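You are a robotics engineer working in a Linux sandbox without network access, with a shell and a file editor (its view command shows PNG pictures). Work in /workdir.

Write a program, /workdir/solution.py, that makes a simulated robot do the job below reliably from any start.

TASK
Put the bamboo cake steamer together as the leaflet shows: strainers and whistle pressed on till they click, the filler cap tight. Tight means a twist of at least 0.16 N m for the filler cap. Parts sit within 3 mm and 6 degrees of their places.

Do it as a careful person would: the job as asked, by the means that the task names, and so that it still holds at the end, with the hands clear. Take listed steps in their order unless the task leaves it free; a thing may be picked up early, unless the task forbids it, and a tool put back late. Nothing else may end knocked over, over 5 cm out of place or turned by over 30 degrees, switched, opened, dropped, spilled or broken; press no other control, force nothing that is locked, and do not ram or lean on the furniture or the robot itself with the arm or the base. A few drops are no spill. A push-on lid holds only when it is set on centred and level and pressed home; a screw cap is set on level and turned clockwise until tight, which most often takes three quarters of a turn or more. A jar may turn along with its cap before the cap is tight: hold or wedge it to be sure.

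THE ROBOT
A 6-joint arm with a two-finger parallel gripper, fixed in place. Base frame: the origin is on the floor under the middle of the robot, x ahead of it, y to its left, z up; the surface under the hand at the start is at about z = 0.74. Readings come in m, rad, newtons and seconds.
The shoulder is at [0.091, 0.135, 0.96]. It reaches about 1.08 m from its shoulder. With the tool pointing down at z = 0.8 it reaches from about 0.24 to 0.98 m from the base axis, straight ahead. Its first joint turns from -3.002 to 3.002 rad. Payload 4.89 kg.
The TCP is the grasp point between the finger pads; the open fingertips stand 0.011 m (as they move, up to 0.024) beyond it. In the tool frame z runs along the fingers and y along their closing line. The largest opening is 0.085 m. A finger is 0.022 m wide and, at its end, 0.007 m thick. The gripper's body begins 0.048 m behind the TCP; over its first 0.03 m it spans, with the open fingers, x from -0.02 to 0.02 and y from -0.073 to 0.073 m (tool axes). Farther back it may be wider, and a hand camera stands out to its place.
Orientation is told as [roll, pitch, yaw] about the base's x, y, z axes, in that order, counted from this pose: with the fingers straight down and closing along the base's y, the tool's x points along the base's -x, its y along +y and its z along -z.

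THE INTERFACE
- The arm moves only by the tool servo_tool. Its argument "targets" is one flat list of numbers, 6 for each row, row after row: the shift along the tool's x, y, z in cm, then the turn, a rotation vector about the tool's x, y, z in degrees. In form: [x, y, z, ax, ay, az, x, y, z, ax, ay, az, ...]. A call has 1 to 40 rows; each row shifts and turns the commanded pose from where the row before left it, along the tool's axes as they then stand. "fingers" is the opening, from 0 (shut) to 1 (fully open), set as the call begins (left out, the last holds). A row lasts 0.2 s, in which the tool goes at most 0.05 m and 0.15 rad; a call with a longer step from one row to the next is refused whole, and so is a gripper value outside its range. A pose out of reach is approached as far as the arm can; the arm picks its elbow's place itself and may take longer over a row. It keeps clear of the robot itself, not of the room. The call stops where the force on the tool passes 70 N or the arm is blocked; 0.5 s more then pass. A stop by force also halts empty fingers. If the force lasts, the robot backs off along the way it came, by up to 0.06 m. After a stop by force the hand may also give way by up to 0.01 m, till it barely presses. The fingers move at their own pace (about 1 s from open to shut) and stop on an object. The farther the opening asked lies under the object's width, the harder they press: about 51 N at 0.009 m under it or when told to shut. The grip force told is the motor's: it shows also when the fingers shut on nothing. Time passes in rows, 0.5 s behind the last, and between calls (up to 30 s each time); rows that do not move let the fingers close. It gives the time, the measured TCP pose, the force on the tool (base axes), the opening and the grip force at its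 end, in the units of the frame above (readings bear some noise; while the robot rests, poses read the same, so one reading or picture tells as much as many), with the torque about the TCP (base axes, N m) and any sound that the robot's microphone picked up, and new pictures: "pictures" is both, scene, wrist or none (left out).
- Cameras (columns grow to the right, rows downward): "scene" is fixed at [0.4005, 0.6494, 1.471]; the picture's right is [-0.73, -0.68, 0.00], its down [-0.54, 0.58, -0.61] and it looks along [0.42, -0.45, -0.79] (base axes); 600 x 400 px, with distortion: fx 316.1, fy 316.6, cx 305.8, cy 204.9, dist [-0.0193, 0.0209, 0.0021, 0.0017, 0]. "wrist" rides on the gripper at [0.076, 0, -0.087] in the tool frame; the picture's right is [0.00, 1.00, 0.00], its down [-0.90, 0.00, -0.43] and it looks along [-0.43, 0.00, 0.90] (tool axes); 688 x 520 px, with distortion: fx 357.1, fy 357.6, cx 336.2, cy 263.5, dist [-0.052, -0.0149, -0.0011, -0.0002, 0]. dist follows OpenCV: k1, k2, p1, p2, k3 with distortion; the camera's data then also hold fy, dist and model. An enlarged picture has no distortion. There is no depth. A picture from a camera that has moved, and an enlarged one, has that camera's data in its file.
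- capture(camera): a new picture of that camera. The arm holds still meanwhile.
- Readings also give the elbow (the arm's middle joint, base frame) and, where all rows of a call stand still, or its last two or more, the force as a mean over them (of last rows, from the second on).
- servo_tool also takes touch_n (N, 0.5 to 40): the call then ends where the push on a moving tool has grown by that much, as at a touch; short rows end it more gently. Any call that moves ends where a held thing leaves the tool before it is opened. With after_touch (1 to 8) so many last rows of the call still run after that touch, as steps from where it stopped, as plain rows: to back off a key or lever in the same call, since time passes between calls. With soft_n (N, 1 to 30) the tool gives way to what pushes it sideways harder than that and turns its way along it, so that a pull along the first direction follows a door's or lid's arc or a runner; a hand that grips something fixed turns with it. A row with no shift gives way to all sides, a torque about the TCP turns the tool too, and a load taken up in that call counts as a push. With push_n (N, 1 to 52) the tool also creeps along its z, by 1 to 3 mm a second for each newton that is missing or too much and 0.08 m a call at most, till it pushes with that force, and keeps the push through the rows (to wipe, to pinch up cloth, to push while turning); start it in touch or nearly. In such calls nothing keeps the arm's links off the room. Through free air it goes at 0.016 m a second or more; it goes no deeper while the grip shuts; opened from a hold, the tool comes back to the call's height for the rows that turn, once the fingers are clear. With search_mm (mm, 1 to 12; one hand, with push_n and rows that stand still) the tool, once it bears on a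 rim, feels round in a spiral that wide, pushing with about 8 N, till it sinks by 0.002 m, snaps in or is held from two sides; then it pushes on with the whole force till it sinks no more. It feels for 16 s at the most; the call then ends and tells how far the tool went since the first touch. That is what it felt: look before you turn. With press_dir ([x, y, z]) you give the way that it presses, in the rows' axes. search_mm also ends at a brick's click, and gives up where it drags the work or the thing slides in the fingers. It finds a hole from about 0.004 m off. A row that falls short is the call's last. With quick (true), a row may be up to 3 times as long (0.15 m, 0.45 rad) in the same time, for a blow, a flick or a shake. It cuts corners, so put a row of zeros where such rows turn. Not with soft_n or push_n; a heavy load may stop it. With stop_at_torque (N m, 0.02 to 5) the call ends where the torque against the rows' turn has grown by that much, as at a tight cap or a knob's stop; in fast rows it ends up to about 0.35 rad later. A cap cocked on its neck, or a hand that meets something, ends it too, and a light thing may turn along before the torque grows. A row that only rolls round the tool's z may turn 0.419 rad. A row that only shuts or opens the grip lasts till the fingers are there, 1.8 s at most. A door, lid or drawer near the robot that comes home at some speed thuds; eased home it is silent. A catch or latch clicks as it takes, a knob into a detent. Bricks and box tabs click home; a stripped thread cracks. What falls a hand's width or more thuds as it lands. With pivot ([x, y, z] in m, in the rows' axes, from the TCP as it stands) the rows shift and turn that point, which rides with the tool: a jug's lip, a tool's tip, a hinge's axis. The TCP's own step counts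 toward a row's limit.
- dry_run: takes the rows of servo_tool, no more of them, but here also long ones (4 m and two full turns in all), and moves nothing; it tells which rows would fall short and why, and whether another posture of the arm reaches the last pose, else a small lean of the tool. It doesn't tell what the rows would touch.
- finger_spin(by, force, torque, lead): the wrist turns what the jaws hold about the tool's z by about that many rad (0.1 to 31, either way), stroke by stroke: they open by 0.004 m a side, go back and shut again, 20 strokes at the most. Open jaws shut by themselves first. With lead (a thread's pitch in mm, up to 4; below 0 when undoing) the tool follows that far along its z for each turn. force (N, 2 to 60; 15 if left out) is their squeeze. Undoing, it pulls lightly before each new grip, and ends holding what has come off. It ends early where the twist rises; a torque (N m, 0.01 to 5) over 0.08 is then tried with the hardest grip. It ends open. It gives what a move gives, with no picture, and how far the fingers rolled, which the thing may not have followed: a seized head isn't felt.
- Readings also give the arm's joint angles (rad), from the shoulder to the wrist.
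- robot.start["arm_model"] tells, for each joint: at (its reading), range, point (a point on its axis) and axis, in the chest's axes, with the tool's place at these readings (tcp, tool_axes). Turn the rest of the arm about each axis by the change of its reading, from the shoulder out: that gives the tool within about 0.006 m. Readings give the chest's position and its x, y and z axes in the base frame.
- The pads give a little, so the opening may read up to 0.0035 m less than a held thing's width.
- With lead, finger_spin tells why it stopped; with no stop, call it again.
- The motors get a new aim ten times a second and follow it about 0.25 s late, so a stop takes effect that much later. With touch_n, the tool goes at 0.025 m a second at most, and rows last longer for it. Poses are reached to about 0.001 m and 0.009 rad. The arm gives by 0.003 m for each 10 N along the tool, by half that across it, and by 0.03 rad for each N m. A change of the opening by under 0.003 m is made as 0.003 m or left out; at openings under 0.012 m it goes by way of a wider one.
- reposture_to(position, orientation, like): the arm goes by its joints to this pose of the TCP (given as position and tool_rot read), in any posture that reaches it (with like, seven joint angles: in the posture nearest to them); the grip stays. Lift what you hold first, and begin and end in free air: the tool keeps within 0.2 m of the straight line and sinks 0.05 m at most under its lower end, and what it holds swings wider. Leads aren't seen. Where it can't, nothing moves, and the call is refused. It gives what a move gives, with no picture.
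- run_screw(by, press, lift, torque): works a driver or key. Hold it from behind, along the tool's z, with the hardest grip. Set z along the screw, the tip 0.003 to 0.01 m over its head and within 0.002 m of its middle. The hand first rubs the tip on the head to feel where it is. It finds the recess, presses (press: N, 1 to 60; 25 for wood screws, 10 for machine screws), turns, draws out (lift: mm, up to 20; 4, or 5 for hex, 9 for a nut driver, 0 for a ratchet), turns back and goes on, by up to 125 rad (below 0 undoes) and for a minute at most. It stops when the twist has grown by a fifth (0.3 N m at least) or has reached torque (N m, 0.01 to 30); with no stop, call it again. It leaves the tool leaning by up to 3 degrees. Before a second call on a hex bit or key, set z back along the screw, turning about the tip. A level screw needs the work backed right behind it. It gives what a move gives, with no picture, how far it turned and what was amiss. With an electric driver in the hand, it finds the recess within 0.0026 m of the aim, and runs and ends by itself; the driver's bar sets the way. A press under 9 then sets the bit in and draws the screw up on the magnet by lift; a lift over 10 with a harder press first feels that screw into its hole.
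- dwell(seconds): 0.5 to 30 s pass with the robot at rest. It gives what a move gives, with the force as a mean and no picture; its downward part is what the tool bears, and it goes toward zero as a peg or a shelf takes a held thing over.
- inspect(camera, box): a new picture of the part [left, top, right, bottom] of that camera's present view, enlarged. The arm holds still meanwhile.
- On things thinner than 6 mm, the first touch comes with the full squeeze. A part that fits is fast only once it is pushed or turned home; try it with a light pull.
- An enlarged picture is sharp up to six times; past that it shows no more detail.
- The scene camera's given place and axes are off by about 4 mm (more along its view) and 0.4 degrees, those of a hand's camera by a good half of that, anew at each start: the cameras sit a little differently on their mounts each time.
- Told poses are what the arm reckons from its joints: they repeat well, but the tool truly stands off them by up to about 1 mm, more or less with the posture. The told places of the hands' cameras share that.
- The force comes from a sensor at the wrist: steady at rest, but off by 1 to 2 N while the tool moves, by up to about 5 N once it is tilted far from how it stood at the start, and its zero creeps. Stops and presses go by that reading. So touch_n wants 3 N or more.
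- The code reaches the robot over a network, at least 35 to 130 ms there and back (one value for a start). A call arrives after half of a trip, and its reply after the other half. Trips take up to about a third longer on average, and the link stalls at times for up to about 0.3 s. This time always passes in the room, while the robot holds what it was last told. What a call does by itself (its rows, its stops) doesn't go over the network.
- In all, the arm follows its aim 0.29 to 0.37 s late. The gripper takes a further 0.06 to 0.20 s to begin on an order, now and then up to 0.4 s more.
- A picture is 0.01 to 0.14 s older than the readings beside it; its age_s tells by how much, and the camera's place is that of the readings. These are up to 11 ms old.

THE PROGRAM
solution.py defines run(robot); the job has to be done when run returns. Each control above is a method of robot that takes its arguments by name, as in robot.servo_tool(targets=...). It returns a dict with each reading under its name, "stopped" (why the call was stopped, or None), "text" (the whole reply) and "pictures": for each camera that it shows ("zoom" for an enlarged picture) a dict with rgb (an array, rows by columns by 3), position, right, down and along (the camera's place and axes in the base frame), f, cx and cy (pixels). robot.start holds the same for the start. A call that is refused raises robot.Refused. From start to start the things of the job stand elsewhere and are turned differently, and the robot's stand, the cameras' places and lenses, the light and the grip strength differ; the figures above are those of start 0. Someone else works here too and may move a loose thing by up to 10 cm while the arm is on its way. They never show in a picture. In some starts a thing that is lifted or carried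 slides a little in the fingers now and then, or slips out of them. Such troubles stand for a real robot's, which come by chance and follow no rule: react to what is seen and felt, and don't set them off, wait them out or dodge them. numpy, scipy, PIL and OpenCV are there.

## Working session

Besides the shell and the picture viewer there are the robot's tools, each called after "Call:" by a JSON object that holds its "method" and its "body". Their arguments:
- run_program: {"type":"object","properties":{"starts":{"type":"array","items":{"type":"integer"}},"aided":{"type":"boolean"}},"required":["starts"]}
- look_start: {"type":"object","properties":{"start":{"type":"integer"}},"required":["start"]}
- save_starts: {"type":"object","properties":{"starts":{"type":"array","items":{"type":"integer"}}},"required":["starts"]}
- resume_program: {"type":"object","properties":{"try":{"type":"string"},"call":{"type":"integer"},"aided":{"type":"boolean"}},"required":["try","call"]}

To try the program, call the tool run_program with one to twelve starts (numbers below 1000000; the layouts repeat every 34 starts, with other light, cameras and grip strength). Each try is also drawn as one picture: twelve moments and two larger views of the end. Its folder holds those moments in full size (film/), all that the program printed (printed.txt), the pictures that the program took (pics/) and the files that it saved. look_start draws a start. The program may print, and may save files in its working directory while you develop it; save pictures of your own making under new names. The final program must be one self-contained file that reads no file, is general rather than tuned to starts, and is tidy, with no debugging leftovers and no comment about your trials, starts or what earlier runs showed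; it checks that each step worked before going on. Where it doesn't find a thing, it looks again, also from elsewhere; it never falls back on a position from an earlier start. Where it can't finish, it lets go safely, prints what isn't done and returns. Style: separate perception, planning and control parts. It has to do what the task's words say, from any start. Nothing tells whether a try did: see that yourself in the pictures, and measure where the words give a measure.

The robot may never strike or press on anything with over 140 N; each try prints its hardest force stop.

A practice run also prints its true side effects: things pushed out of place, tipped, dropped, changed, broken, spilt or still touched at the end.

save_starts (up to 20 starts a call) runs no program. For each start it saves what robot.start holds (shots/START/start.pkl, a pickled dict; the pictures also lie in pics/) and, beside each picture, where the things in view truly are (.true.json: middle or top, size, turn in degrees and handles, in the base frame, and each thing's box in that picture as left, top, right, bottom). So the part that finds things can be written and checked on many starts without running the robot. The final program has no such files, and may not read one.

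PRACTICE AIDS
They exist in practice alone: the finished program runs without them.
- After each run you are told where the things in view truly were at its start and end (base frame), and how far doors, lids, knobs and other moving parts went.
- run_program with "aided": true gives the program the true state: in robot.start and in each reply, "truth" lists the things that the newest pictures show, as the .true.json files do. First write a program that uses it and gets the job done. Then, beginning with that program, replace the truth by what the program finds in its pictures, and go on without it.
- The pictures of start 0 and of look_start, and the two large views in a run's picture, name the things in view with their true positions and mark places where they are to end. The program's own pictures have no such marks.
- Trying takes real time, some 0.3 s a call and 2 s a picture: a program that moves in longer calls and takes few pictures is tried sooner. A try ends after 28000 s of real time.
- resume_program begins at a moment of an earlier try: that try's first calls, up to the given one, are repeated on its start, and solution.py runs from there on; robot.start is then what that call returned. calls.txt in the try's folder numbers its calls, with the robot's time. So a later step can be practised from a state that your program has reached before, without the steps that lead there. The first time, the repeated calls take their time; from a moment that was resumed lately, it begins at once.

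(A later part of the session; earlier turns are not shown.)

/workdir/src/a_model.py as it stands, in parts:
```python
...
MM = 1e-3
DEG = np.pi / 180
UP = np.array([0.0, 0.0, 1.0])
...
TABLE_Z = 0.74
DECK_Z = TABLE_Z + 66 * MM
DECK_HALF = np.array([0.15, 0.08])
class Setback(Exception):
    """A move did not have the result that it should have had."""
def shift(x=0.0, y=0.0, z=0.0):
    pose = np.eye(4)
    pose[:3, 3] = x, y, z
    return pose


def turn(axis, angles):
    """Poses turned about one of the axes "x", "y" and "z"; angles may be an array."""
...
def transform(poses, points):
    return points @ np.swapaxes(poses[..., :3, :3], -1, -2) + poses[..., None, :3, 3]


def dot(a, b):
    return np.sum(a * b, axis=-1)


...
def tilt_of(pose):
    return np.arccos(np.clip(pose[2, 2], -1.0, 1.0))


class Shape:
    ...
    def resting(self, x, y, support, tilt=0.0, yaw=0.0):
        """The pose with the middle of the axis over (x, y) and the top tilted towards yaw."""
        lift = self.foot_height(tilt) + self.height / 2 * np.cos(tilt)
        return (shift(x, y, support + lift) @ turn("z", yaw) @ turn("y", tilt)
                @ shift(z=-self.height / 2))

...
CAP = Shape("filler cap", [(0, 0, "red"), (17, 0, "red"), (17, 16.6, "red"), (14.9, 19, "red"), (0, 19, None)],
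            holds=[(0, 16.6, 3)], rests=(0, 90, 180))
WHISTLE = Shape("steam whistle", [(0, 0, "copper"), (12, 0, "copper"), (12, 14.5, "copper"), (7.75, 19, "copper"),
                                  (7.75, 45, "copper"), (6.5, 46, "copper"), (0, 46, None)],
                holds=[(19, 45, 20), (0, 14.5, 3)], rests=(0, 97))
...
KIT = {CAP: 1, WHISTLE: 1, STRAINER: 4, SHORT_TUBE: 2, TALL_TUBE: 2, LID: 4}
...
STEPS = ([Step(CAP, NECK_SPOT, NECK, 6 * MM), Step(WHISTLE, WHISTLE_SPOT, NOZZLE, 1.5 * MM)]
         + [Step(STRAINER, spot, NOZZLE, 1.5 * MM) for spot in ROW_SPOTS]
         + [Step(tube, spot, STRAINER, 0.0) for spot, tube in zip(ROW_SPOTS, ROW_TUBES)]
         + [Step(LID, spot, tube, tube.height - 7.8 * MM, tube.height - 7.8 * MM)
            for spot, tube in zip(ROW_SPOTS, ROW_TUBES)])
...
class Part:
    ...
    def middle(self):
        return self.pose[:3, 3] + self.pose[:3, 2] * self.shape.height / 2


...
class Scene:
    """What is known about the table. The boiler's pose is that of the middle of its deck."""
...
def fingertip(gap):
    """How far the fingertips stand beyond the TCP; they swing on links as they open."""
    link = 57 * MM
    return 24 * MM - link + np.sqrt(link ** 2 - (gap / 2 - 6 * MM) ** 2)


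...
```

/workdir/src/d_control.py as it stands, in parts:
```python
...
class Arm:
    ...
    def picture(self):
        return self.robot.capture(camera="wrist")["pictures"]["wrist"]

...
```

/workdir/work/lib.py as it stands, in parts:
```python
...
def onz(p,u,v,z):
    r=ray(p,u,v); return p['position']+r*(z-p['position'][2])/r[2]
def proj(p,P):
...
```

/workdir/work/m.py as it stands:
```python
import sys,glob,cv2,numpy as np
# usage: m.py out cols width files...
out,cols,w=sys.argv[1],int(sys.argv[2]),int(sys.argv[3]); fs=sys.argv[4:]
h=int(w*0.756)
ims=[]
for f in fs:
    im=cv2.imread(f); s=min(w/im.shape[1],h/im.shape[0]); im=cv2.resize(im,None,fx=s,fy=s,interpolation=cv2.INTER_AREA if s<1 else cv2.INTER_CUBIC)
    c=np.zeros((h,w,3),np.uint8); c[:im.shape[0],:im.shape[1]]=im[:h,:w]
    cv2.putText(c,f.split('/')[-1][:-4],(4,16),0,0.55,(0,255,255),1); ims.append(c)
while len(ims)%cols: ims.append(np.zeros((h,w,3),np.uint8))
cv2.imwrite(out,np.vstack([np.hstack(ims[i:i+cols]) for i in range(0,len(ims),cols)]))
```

```bash
cd /workdir/runs; ls 010_start8/pics | grep png | sed -n 18,26p | tr '\n' ' '; python3 ../work/m.py ../work/a.png 3 600 $(ls 010_start8/pics/*wrist.png | sed -n 19,21p)
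```

```text
045_wrist.png 097_wrist.png 100_wrist.png 113_wrist.png 115_wrist.png 121_wrist.png 123_wrist.png 125_wrist.png 127_wrist.png 
```

View /workdir/work/a.png

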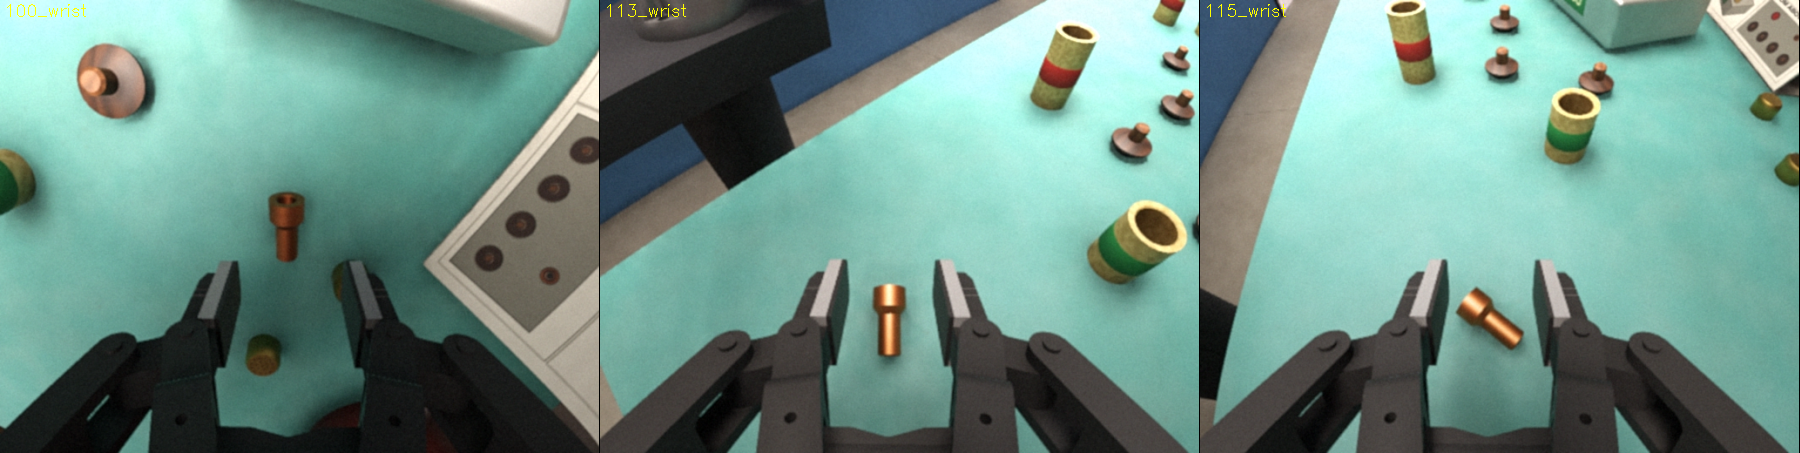

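```bash
cd /workdir/src && cat > b_perception.py <<'EOF'

# ======================================================================================
# Perception
# ======================================================================================


def sample(image, pixels, smooth=True):
    """The image's values at the pixels, an array (rows, columns, 2); zero outside the image."""
    return cv2.remap(image, pixels.astype(np.float32), None, cv2.INTER_LINEAR if smooth else cv2.INTER_NEAREST)


def fill_hull(canvas, pixels, value):
    hull = cv2.convexHull(np.rint(np.reshape(pixels, (-1, 2)) * 16).astype(np.int32))
    cv2.fillConvexPoly(canvas, hull, value, cv2.LINE_8, 4)


def disc(radius):
    return cv2.getStructuringElement(cv2.MORPH_ELLIPSE, (2 * radius + 1, 2 * radius + 1))


class View:
    """A picture of the hand's camera, with where the camera and the fingers were."""

    def __init__(self, picture, tool, gap, mount_error):
        self.rgb = cv2.GaussianBlur(picture["rgb"].astype(np.float32), (0, 0), 0.8)
        self.size = np.array(self.rgb.shape[1::-1])
        self.tool, self.gap = tool, gap
        self.told = shift(*picture["position"])
        axes = np.column_stack([picture["right"], picture["down"], picture["along"]])
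        self.told[:3, :3] = Rotation.from_matrix(axes).as_matrix()
        self.pose = self.told @ mount_error
        self.focal = np.array([picture["f"], picture.get("fy", picture["f"])])
        self.centre = np.array([picture["cx"], picture["cy"]])
        self.lens = np.array(picture.get("dist", np.zeros(5)))
        self.clear = self._clear_of_hand()

    @property
    def eye(self):
        return self.pose[:3, 3]

    def project(self, points, pose=None):
        pose = self.pose if pose is None else pose
        local = (points - pose[:3, 3]) @ pose[:3, :3]
        plane = np.clip(local[..., :2] / np.maximum(local[..., 2:], MM), -3, 3)
        x, y, (k1, k2, p1, p2) = plane[..., 0], plane[..., 1], self.lens[:4]
        r2 = np.minimum(x * x + y * y, 2.2)
        radial = 1 + k1 * r2 + k2 * r2 * r2
        bent = np.stack([x * radial + 2 * p1 * x * y + p2 * (r2 + 2 * x * x),
                         y * radial + 2 * p2 * x * y + p1 * (r2 + 2 * y * y)], axis=-1)
        return bent * self.focal + self.centre

    def on_level(self, pixel, z):
        """Where the ray through the pixel meets the level z."""
        matrix = np.array([[self.focal[0], 0, self.centre[0]], [0, self.focal[1], self.centre[1]], [0, 0, 1]])
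        plane = cv2.undistortPoints(np.array([[pixel]], float), matrix, self.lens)[0, 0]
        ray = self.pose[:3, :3] @ np.append(plane, 1.0)
        return self.eye + ray * (z - self.eye[2]) / min(ray[2], -0.05)

    def steepness(self, points):
        """The cosine of the angle between the plumb line and the line of sight to the points."""
        sight = self.eye - points
        return sight[..., 2] / np.linalg.norm(sight, axis=-1)

    def shows(self, points):
        return sample(self.clear, self.project(points).reshape(1, -1, 2), smooth=False)[0] > 0

    def _clear_of_hand(self):
        half, tip = self.gap / 2 / MM, fingertip(self.gap) / MM
        pad = [(11.5, half - 0.5, tip + 0.5), (11.5, half + 8, tip + 0.5), (11.5, half - 0.5, tip - 38),
               (11.5, half + 8, tip - 38)]
        finger = [(11.5, half + 5, tip - 3), (11.5, half + 15, tip - 5), (11.5, half + 18, tip - 38),
                  (11.5, half + 5, tip - 38)]
        knuckle = [(15, half + 5, tip - 34), (15, half + 35, tip - 38), (15, half + 35, tip - 52), (20, 78, -70),
                   (20, 78, -95), (20, 5, -95), (20, 5, -62)]
        palm = [(22, 0, -46), (22, 40, -46), (38, 0, -100), (38, 40, -100)]
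        clear = np.full(self.size[::-1], 1, np.uint8)
        for block in (pad, finger, knuckle, palm):
            for side in (-1, 1):
                corners = np.array([(front * x, side * y, z) for x, y, z in block for front in (-1, 1)]) * MM
                fill_hull(clear, self.project(transform(self.tool, corners)), 0)
        return cv2.erode(clear, disc(2), borderValue=0)

    def paint(self, canvas, part, values, corner=(0, 0), scale=1):
        """Draws the part, each stretch of its outline in its own value, far ones first."""
        shape = part.shape
        rings = (self.project(transform(part.pose, shape.rings(32))) - corner + 0.5) * scale - 0.5
        level = dot(self.eye - part.pose[:3, 3], part.pose[:3, 2])
        low, high = shape.heights[:-1], shape.heights[1:]
        order = np.lexsort((shape.radii[:-1] + shape.radii[1:], abs(low + high - 2 * level),
                            abs(np.clip(level, low, high) - level)))
        for i in order[::-1]:
            fill_hull(canvas, rings[i:i + 2], int(values[i]))

    def mask(self, parts, boiler=None, grow=0):
        """Where the picture shows these parts, and the boiler if its pose is given."""
        canvas = np.zeros_like(self.clear)
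        for part in parts:
            self.paint(canvas, part, np.ones(len(part.shape.materials)))
        if boiler is not None:
            body = np.vstack([deck_rim(0.0), deck_rim(0.0) + (TABLE_Z - DECK_Z) * UP])
            fill_hull(canvas, self.project(transform(boiler, body)), 1)
        return (cv2.dilate(canvas, disc(grow)) if grow else canvas) > 0

    def box(self, part, margin):
        """The corner and the size of a box of pixels round the part."""
        pixels = self.project(transform(part.pose, part.shape.rings(12))).reshape(-1, 2)
        corner = np.floor(pixels.min(axis=0)).astype(int) - margin
        return corner, np.ceil(pixels.max(axis=0)).astype(int) + margin + 1 - corner


def deck_rim(inset, count=12):
    """Points all round the edge of the boiler's deck, in the boiler's frame."""
    corners = np.array([(1, 1, 0), (-1, 1, 0), (-1, -1, 0), (1, -1, 0), (1, 1, 0)]) * np.append(DECK_HALF - inset, 0)
    return np.vstack([np.linspace(a, b, count, endpoint=False) for a, b in zip(corners, corners[1:])])


# ---- fitting models to edges ------------------------------------------------------------


@dataclass
class Edges:
    """Points of a model at which the picture should show an edge, and the edge's normal there."""
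    points: np.ndarray
    normals: np.ndarray
    weights: np.ndarray
    hollow: np.ndarray   # +1 or -1 where a dark hollow lies on that side along the normal, else 0

    @classmethod
    def join(cls, several):
        return cls(*(np.concatenate(arrays) for arrays in
                     zip(*((e.points, e.normals, e.weights, e.hollow) for e in several))))

    def where(self, keep):
        return Edges(self.points[keep], self.normals[keep], self.weights[keep], self.hollow[keep])


def normals_of(view, points, tangents):
    steps = view.project(points + 0.1 * MM * tangents) - view.project(points)
    return steps[:, ::-1] * (1, -1) / np.maximum(np.linalg.norm(steps, axis=1, keepdims=True), 1e-9)


def edges_of(view, part, hidden=None):
    """The outline, the creases and the changes of material that the view shows of the part."""
    shape = part.shape
    rings = shape.rings(48)[shape.radii > 0].reshape(-1, 3)
    points, tangents = [rings], [np.cross(UP, rings) / np.hypot(rings[:, :1], rings[:, 1:2])]
    eye = (view.eye - part.pose[:3, 3]) @ part.pose[:3, :3]
    for r0, r1, h0, h1 in zip(shape.radii, shape.radii[1:], shape.heights, shape.heights[1:]):
        if h1 - h0 < 3 * MM:
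            continue
        grazing = (r0 + (r1 - r0) / (h1 - h0) * (eye[2] - h0)) / max(np.hypot(*eye[:2]), 1e-6)
        shares = np.linspace(0.1, 0.9, int((h1 - h0) / (1.5 * MM)))[:, None]
        for side in (-1, 1) if abs(grazing) < 1 else ():
            angle = np.arctan2(eye[1], eye[0]) + side * np.arccos(grazing)
            a, b = (np.array([r * np.cos(angle), r * np.sin(angle), h]) for r, h in ((r0, h0), (r1, h1)))
            points.append(a + shares * (b - a))
            tangents.append(np.tile((b - a) / np.linalg.norm(b - a), (len(shares), 1)))
    points = transform(part.pose, np.vstack(points))
    normals = normals_of(view, points, np.vstack(tangents) @ part.pose[:3, :3].T)
    pixels, scale = view.project(points), 4
    corner, size = view.box(part, 3)
    canvas = np.zeros(np.minimum(size[::-1], 400) * scale, np.uint8)
    view.paint(canvas, part, 1 + np.arange(len(shape.materials)), corner, scale)
    sides = (pixels + np.array([-0.45, 0.45])[:, None, None] * normals - corner + 0.5) * scale - 0.5
    behind, ahead = sample(canvas, sides, smooth=False)
    materials = np.array(["ground"] + shape.materials)
    weights = np.where(materials[behind] == materials[ahead], 0.4, 1.0)
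    hollow = (materials[ahead] == "hollow").astype(int) - (materials[behind] == "hollow")
    keep = (behind != ahead) & view.shows(points)
    if hidden is not None:
        keep &= sample(hidden.astype(np.uint8), pixels[None], smooth=False)[0] == 0
    return Edges(points, normals, weights, hollow).where(keep)


def edge_profiles(view, edges, reach):
    """How much the picture looks like an edge along each normal, in half pixels up to `reach`."""
    offsets = np.arange(-2 * reach - 2, 2 * reach + 3) / 2
    lines = view.project(edges.points)[:, None] + offsets[:, None] * edges.normals[:, None]
    colours = sample(view.rgb, np.clip(lines, 0, view.size - 1))
    change = (colours[:, 4:] - colours[:, :-4]) / (colours[:, 2:-2].mean(axis=-1, keepdims=True) + 60)
    strength = np.sqrt((change ** 2).mean(axis=-1) + 3 * change.var(axis=-1))
    darkening = np.maximum(-edges.hollow[:, None] * change.mean(axis=-1), 0)
    strength = np.where(edges.hollow[:, None] != 0, darkening, strength)
    return strength / (strength + 0.15) * sample(view.clear, lines[:, 2:-2], smooth=False)


def best_motion(view, edges, motion, spans, spreads=None, count=11):
    """Searches a grid of small motions for the one that lays the edges best on the picture's.

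    `motion` turns a vector of parameters into a 4 x 4 displacement; each parameter is tried
    within its span and, if `spreads` are given, held towards zero as a likely value would be.
    Returns the parameters and how well the edges then match, from 0 to 1.
    """
    spans = np.asarray(spans, float)
    if len(edges.points) < 12:
        return np.zeros(len(spans)), 0.0
    pixels = view.project(edges.points)
    slopes = np.array([dot(view.project(transform(motion(step), edges.points)) - pixels, edges.normals) * 10
                       for step in np.diag(spans / 10)])
    reach = int(min(np.ceil(abs(slopes).sum(axis=0).max()), 120)) + 1
    profiles = edge_profiles(view, edges, reach).astype(np.float32)
    cell = abs(slopes).max(axis=0).mean() * 2 / (count - 1)
    if cell > 1:
        profiles = cv2.dilate(profiles, np.ones((1, 2 * int(cell) + 1)))
    axes = [np.linspace(-1, 1, count)] * len(spans)
    grid = np.stack(np.meshgrid(*axes, indexing="ij"), axis=-1).reshape(-1, len(spans))
    places = np.stack([2 * (grid @ slopes + reach), np.tile(np.arange(len(pixels)), (len(grid), 1))], axis=-1)
    matches = sample(profiles, places) @ edges.weights / edges.weights.sum()
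    prior = 0.0 if spreads is None else 0.004 * ((grid * spans / spreads) ** 2).sum(axis=1)
    best = np.argmax(matches - prior)
    return grid[best] * spans, matches[best]


def level_motion(centre):
    """Motions over a level support: along x and y, and a turn about the centre."""
    def motion(values):
        yaw = values[2] if len(values) > 2 else 0.0
        return shift(centre[0] + values[0], centre[1] + values[1]) @ turn("z", yaw) @ shift(-centre[0], -centre[1])
    return motion


def fit_resting(view, part, span, hidden=None):
    """The part moved over its support to where the picture shows it, and the match there."""
    lying = abs(part.pose[2, 2]) < 0.95
    while True:
        motion = level_motion(part.middle)
        spans = [span, span, 2 * span / part.shape.height][:3 if lying else 2]
        values, match = best_motion(view, edges_of(view, part, hidden), motion, spans)
        part = Part(part.shape, motion(values) @ part.pose)
        span /= 3
        if span < 0.4 * MM:
            return part, match


def boiler_edges(view, scene, with_rim, load=None):
    fixtures = scene.fixtures()
    others = scene.loose + ([] if load is None else [Part(load.shape, view.tool @ load.pose)])
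    cover = view.mask([part for part in others if part.middle[2] + part.shape.height / 2 > DECK_Z], grow=4)
    edges = []
    for part in sorted(fixtures, key=lambda part: np.linalg.norm(part.middle - view.eye)):
        edges.append(edges_of(view, part, cover))
        cover |= view.mask([part], grow=2)
    if with_rim:
        rim = deck_rim(1.5 * MM, 40)
        tangents = np.roll(rim, -1, axis=0) - rim
        tangents = tangents / np.linalg.norm(tangents, axis=1, keepdims=True) @ scene.boiler[:3, :3].T
        points = transform(scene.boiler, rim)
        free = view.shows(points) & (sample(cover.astype(np.uint8), view.project(points)[None], smooth=False)[0] == 0)
        edges.append(Edges(points, normals_of(view, points, tangents), np.full(len(rim), 2.0),
                           np.zeros(len(rim), int)).where(free))
    return Edges.join(edges)


def fit_boiler(view, scene, span, load=None):
    """The boiler's pose as the picture shows it, within `span` of the known one, and the match."""
    trial = Scene(scene.boiler, None, scene.loose, scene.mounted)
    while True:
        motion = level_motion(trial.boiler[:3, 3])
        edges = boiler_edges(view, trial, span > 2 * MM, load)
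        values, match = best_motion(view, edges, motion, [span, span, span / 0.12])
        trial.boiler = motion(values) @ trial.boiler
        span /= 3
        if span < 0.4 * MM:
            return trial.boiler, match


def small_pose(values):
    pose = shift(*values[:3])
    pose[:3, :3] = Rotation.from_rotvec(values[3:]).as_matrix()
    return pose


def calibrate(views, scene):
    """How the camera sits off its told place, and the boiler's pose, from the boiler's nozzles."""
    sightings = []
    for view in views:
        seen = Scene(fit_boiler(view, scene, 12 * MM)[0], None, scene.loose, scene.mounted)
        for model, part in zip(scene.fixtures(), seen.fixtures()):
            if view.shows(transform(part.pose, part.shape.rings(8)).reshape(-1, 3)).all():
                part, match = fit_resting(view, part, 1.5 * MM)
                top = part.shape.height * UP
                if match > 0.2:
                    sightings.append((view, model.pose[:3, 3] + top, view.project(part.pose[:3, 3] + top)))
    if len(sightings) < 12:
        raise Setback("too few of the boiler's nozzles were made out")
    motion = level_motion(scene.boiler[:3, 3])
    spreads = np.array([2.5 * MM, 2.5 * MM, 4 * MM, 0.3 * DEG, 0.3 * DEG, 0.3 * DEG])

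    def misses(values):
        mount_error, moved = small_pose(values[:6]), motion(values[6:])
        pixels = [view.project(transform(moved, point[None])[0], view.told @ mount_error) - pixel
                  for view, point, pixel in sightings]
        return np.concatenate([np.ravel(pixels), values[:6] / spreads])

    fit = least_squares(misses, np.zeros(9), loss="soft_l1", x_scale=MM)
    if np.median(abs(fit.fun[:-6])) > 1.5:
        raise Setback("the pictures of the boiler do not agree")
    return small_pose(fit.x[:6]), motion(fit.x[6:]) @ scene.boiler, fit

EOF
cd /workdir; cat > work/pl.py <<'EOF'
# offline access to recorded runs
import sys,time,glob,json,pickle,os
sys.path.insert(0,'/workdir/work')
import lib
exec(''.join(open('/workdir/src/%s.py'%n).read() for n in ('a_model','b_perception','c_planning')))
np.set_printoptions(precision=4,suppress=True,linewidth=170)
NAMES={s.name:s for s in KIT}
class Run:
    def __init__(s,d):
        s.d='/workdir/runs/'+d; s.rec=pickle.load(open(s.d+'/rec.pkl','rb'))
        s.files=sorted(f for f in glob.glob(s.d+'/pics/*.png') if not os.path.basename(f).startswith('000'))
        assert len(s.files)==len(s.rec),(len(s.files),len(s.rec))
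        s.err=np.eye(4)
        if os.path.exists(s.d+'/err.npy'): s.err=np.load(s.d+'/err.npy')
    def view(s,i,err=None):
        r=s.rec[i]; return View(lib.load(s.files[i]),r['tool'],r['gap'],s.err if err is None else err)
    def idx(s,key): return [i for i,r in enumerate(s.rec) if key in r['where']]
    def boiler(s,i):
        for j in list(range(i,-1,-1))+list(range(i,len(s.rec))):
            for t in s.rec[j]['truth'] or []:
                if t['name']=='putu boiler': return shift(t['centre'][0],t['centre'][1],DECK_Z)@turn('z',t['yaw']*DEG)
    def parts(s,i): return [Part(NAMES[t['name']],true_pose(t)) for t in s.rec[i]['truth'] if t['name'] in NAMES]
    def scene(s,i):
        r=s.rec[i]; return Scene(r['boiler'] if r['boiler'] is not None else s.boiler(i),None,[Part(NAMES[n],p) for n,p in r['loose']],[STEPS[k] for k in r['mounted']])
    def load(s,i):
        l=s.rec[i]['load']; return None if l is None else Part(NAMES[l[0]],l[1])
def true_pose(t):
    s=NAMES[t['name']]
    return shift(*t['centre'])@turn('z',t['yaw']*DEG)@turn('y',t['tilt']*DEG)@shift(z=-s.height/2)
def draw(view,edges=None,k=1):
    im=np.clip(view.rgb[:,:,::-1],0,255).astype(np.uint8).copy()
    if k>1: im=cv2.resize(im,None,fx=k,fy=k,interpolation=cv2.INTER_CUBIC)
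    cs,_=cv2.findContours(view.clear,cv2.RETR_LIST,cv2.CHAIN_APPROX_NONE); cv2.drawContours(im,[c*k for c in cs],-1,(255,0,255),1)
    if edges is not None:
        for p,w in zip((view.project(edges.points)+.5)*k-.5,edges.weights): cv2.circle(im,(int(round(p[0])),int(round(p[1]))),0 if k<3 else 1,(255,60,0) if w<1 else (0,255,255),-1)
    return im
def sheet(ims,cols,out='/workdir/work/a.png'):
    h=max(i.shape[0] for i in ims); w=max(i.shape[1] for i in ims)
    ims=[cv2.copyMakeBorder(i,0,h-i.shape[0],0,w-i.shape[1],0) for i in ims]
    while len(ims)%cols: ims.append(np.zeros_like(ims[0]))
    cv2.imwrite(out,np.vstack([np.hstack(ims[i:i+cols]) for i in range(0,len(ims),cols)]))
EOF
cat > work/tc.py <<'EOF'
from pl import *
for d in sys.argv[1:]:
    R=Run(d); I=R.idx('calibrate'); t0=time.time()
    views=[R.view(i,np.eye(4)) for i in I]; sc=R.scene(I[0]); b0=sc.boiler
    err,b,fit=calibrate(views,sc)
    np.save(R.d+'/err.npy',err)
    print(d,'err mm',fit.x[:3]*1000,'deg',fit.x[3:6]/DEG,'boiler mm/deg',fit.x[6:8]*1000,round(fit.x[8]/DEG,2),'n',(len(fit.fun)-6)//2,'res px med %.2f max %.2f'%(np.median(abs(fit.fun[:-6])),abs(fit.fun[:-6]).max()),'%.1fs'%(time.time()-t0))
sc.boiler=b
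sheet([draw(v,boiler_edges(v,sc,True)) for v in [R.view(i,err) for i in I[:3]]]+[draw(v,boiler_edges(v,R.scene(i),True,R.load(i))) for i in R.idx('slide_on')[0:14:5] for v in [R.view(i,err)]],3)
EOF
cd work; python3 tc.py 009_start11 010_start8 010_start10 010_start32 010_start7
```

```text
009_start11 err mm [2.5665 1.3745 2.0322] deg [-0.086  -0.1179 -0.015 ] boiler mm/deg [-0.5632  0.2753] 0.22 n 29 res px med 0.22 max 0.77 0.8s
010_start8 err mm [ 1.0532 -0.2993 -1.455 ] deg [-0.2974 -0.0961 -0.0422] boiler mm/deg [-1.2589 -0.866 ] -0.14 n 33 res px med 0.32 max 1.58 0.9s
010_start10 err mm [0.5    2.027  0.1625] deg [-0.147  -0.1771 -0.0655] boiler mm/deg [-0.5391 -0.3246] -0.14 n 30 res px med 0.18 max 1.86 0.8s
010_start32 err mm [ 0.9422 -0.5914 -0.5571] deg [-0.0196  0.0981  0.037 ] boiler mm/deg [0.7915 0.139 ] -0.13 n 31 res px med 0.14 max 2.11 0.8s
010_start7 err mm [-0.0065 -1.9058 -1.8448] deg [-0.0237  0.0206  0.0034] boiler mm/deg [ 1.3955 -0.2133] 0.26 n 32 res px med 0.20 max 1.61 0.8s
```

View /workdir/work/a.png

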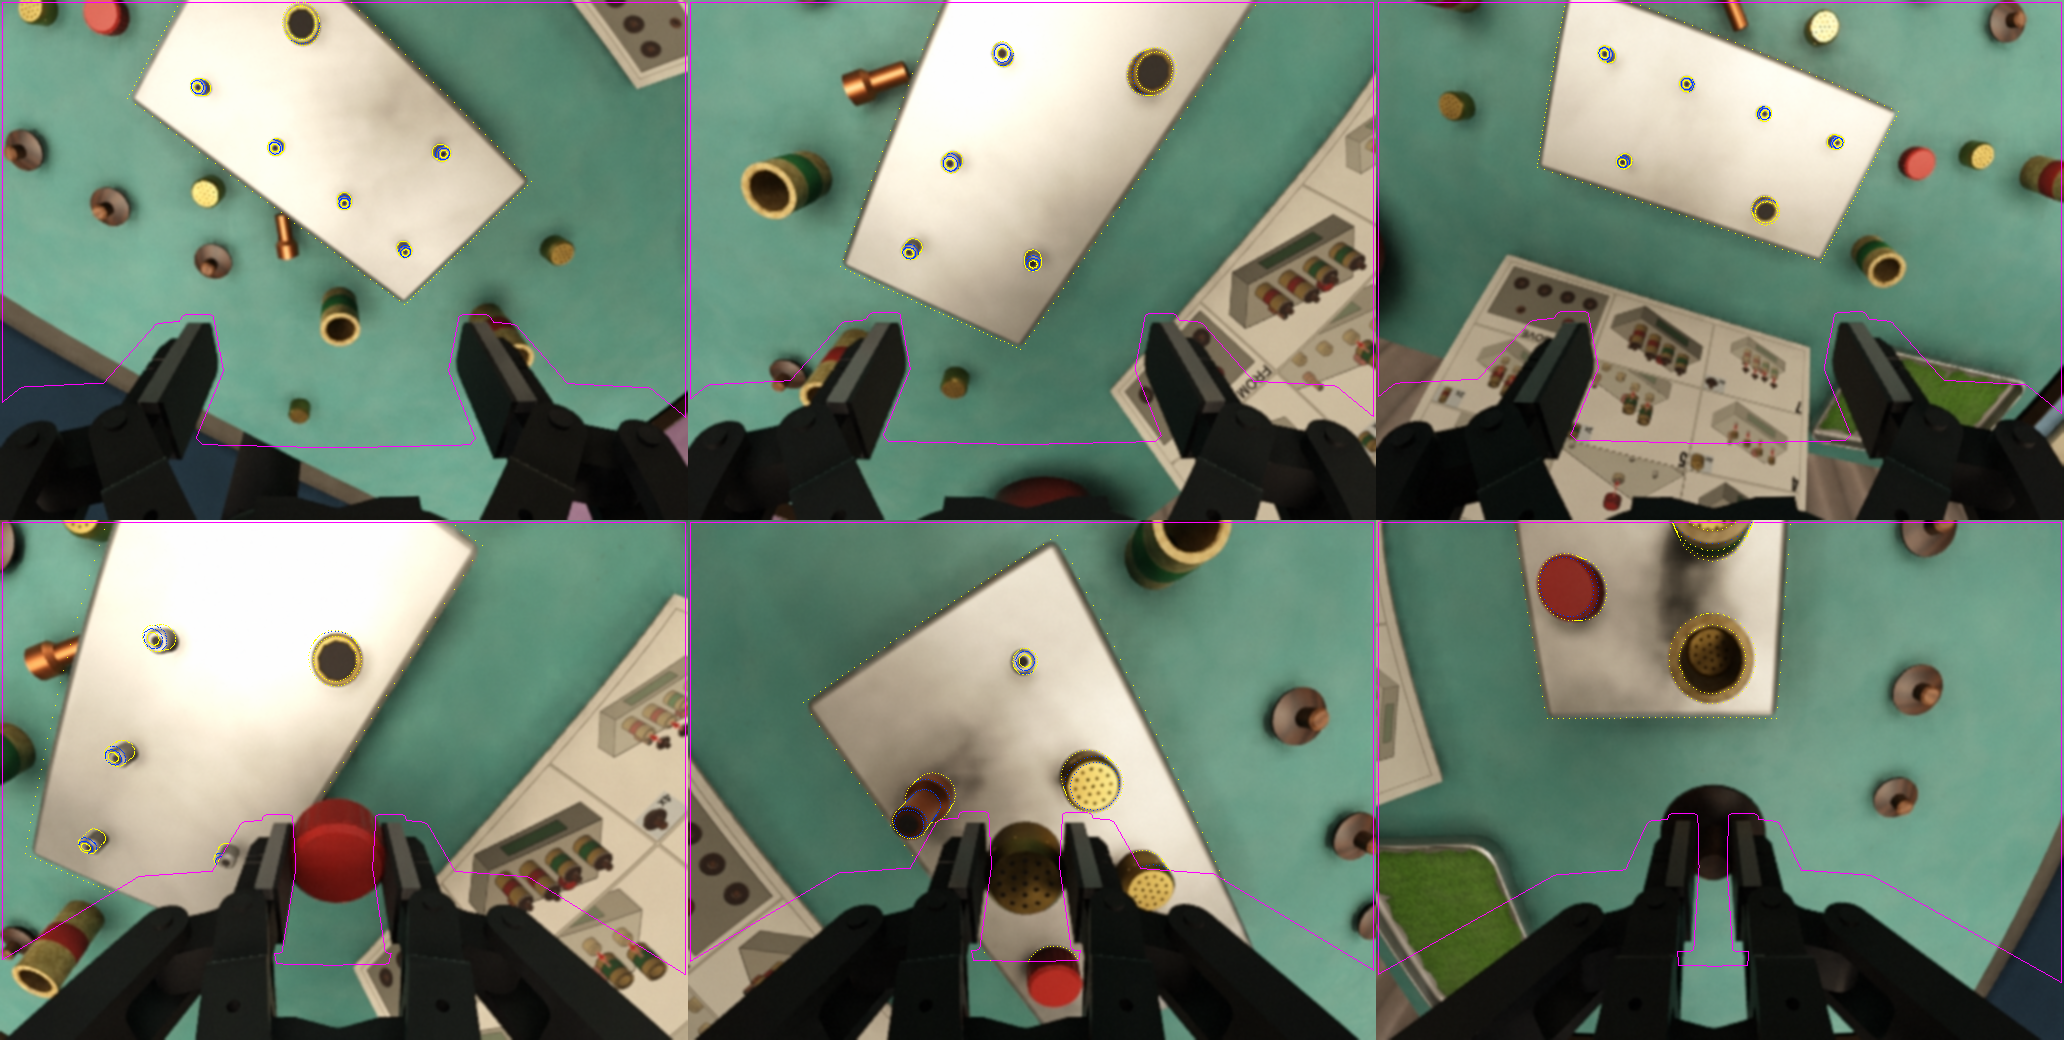

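```bash
cd /workdir/work; cat > col.py <<'EOF'
from pl import *
data={}
errs={}
def add(k,run,px):
    if len(px): data.setdefault(k,{}).setdefault(run,[]).append(px[np.random.permutation(len(px))[:150]])
for d in sys.argv[1:]:
    R=Run(d)
    for i in R.idx('sweep')[:9]+R.idx('pick_up')+R.idx('calibrate'):
        v=R.view(i); parts=R.parts(i); b=R.boiler(i)
        busy=v.mask(parts,b,grow=3)
        for p in parts:
            if p.middle[2]>0.79 or (p.shape is WHISTLE and R.rec[i]['n']>80): continue
            if not v.shows(transform(p.pose,p.shape.rings(8)).reshape(-1,3)).all(): continue
            own=v.mask([p],grow=2)
            if (v.mask([q for q in parts if q is not p],b)&own).any(): continue
            p0=Part(p.shape,p.shape.resting(*p.middle[:2],TABLE_Z,tilt_of(p.pose),np.arctan2(p.pose[1,2],p.pose[0,2])))
            q,m=fit_resting(v,p0,4*MM)
            errs.setdefault(p.shape.name,[]).append((*((q.middle-p.middle)[:2]*1000),m,'pick_up' in R.rec[i]['where']))
            c=np.zeros_like(v.clear); v.paint(c,q,1+np.arange(len(q.shape.materials)))
            for mat in set(q.shape.materials):
                mk=np.isin(c,[1+j for j,x in enumerate(q.shape.materials) if x==mat]).astype(np.uint8)
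                add(mat+('_band' if mat=='red' and p.shape is not CAP else ''),d,v.rgb[cv2.erode(mk,disc(1))>0])
            add('table',d,v.rgb[v.mask([q],grow=15)&~busy&(v.clear>0)])
        dk=np.zeros_like(v.clear); fill_hull(dk,v.project(transform(b,deck_rim(0.008))),1)
        add('steel',d,v.rgb[(dk>0)&(v.clear>0)&~v.mask(parts+Scene(b).fixtures(),grow=3)])
pickle.dump(data,open('col.pkl','wb'))
for k,e in errs.items():
    e=np.array(e); n=np.hypot(e[:,0],e[:,1]); print(k,len(e),'err med %.2f p95 %.2f max %.2f'%(np.median(n),np.percentile(n,95),n.max()),'match p5 %.2f med %.2f'%(np.percentile(e[:,2],5),np.median(e[:,2])))
EOF
python3 col.py 009_start11 010_start8 010_start10 010_start32 010_start7
cat > colp.py <<'EOF'
import pickle,numpy as np,cv2
data=pickle.load(open('col.pkl','rb'))
cols={'table':(200,200,0),'red':(0,0,255),'red_band':(120,0,255),'green':(0,200,0),'bamboo':(120,200,230),'hollow':(90,90,90),'brass':(0,255,200),'wood':(160,90,200),'copper':(0,120,255),'steel':(255,255,255)}
im=np.zeros((700,1800,3),np.uint8)
for k,runs in data.items():
    X=np.vstack([np.vstack(r) for r in runs.values()]); L=np.log(X+10)
    F=np.column_stack([L[:,0]-L[:,1],L[:,2]-L[:,1],L.mean(1)])
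    print('%-9s'%k,len(X),'a',np.percentile(F[:,0],[2,25,50,75,98]).round(2),'b',np.percentile(F[:,1],[2,25,50,75,98]).round(2),'l',np.percentile(F[:,2],[2,50,98]).round(2))
    for f in F[np.random.permutation(len(F))[:2500]]:
        cv2.circle(im,(int(380+f[0]*330),int(120-f[1]*450)),0,cols[k],-1)
        cv2.circle(im,(int(1280+f[0]*330),int(680-(f[2]-2.5)*210)),0,cols[k],-1)
for j,(k,c) in enumerate(cols.items()): cv2.putText(im,k,(10,480+20*j),0,0.6,c,1)
cv2.imwrite('a.png',cv2.dilate(im,np.ones((2,2))))
EOF
python3 colp.py
```

```text
tube lid 189 err med 1.13 p95 2.59 max 4.00 match p5 0.54 med 0.59
short bamboo tube 60 err med 0.80 p95 2.53 max 4.08 match p5 0.55 med 0.61
brass strainer 160 err med 1.13 p95 2.88 max 4.31 match p5 0.55 med 0.63
filler cap 30 err med 1.13 p95 3.01 max 3.58 match p5 0.65 med 0.69
steam whistle 36 err med 1.13 p95 2.76 max 4.08 match p5 0.60 med 0.65
tall bamboo tube 37 err med 1.39 p95 2.29 max 2.40 match p5 0.55 med 0.61
wood      28350 a [-0.08  0.16  0.23  0.31  0.44] b [-0.4  -0.25 -0.18 -0.13 -0.08] l [3.64 4.58 5.21]
table     76800 a [-0.46 -0.38 -0.34 -0.3  -0.22] b [-0.17 -0.11 -0.09 -0.08 -0.05] l [4.34 4.97 5.44]
hollow    14550 a [-0.22  0.21  0.27  0.31  0.39] b [-0.77 -0.62 -0.55 -0.47 -0.13] l [3.   3.99 5.05]
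green     7041 a [-0.93 -0.8  -0.69 -0.54 -0.25] b [-0.71 -0.61 -0.58 -0.52 -0.35] l [3.44 3.98 4.57]
bamboo    14550 a [-0.2   0.01  0.09  0.16  0.25] b [-0.6  -0.49 -0.42 -0.33 -0.16] l [4.06 4.89 5.5 ]
brass     24000 a [-0.34 -0.12  0.06  0.19  0.3 ] b [-0.8  -0.67 -0.59 -0.44 -0.19] l [3.72 4.57 5.48]
red       4500 a [0.14 0.59 0.78 1.01 1.17] b [-0.23 -0.16 -0.13 -0.1  -0.06] l [3.63 4.71 5.38]
copper    5400 a [-0.13  0.22  0.4   0.54  0.66] b [-0.66 -0.54 -0.47 -0.35 -0.18] l [3.45 4.43 5.33]
steel     14648 a [-0.    0.04  0.06  0.08  0.13] b [-0.18 -0.1  -0.08 -0.06  0.  ] l [4.69 5.27 5.58]
red_band  4354 a [0.18 0.51 0.76 0.96 1.18] b [-0.45 -0.32 -0.26 -0.18 -0.1 ] l [3.64 4.2  4.74]
```

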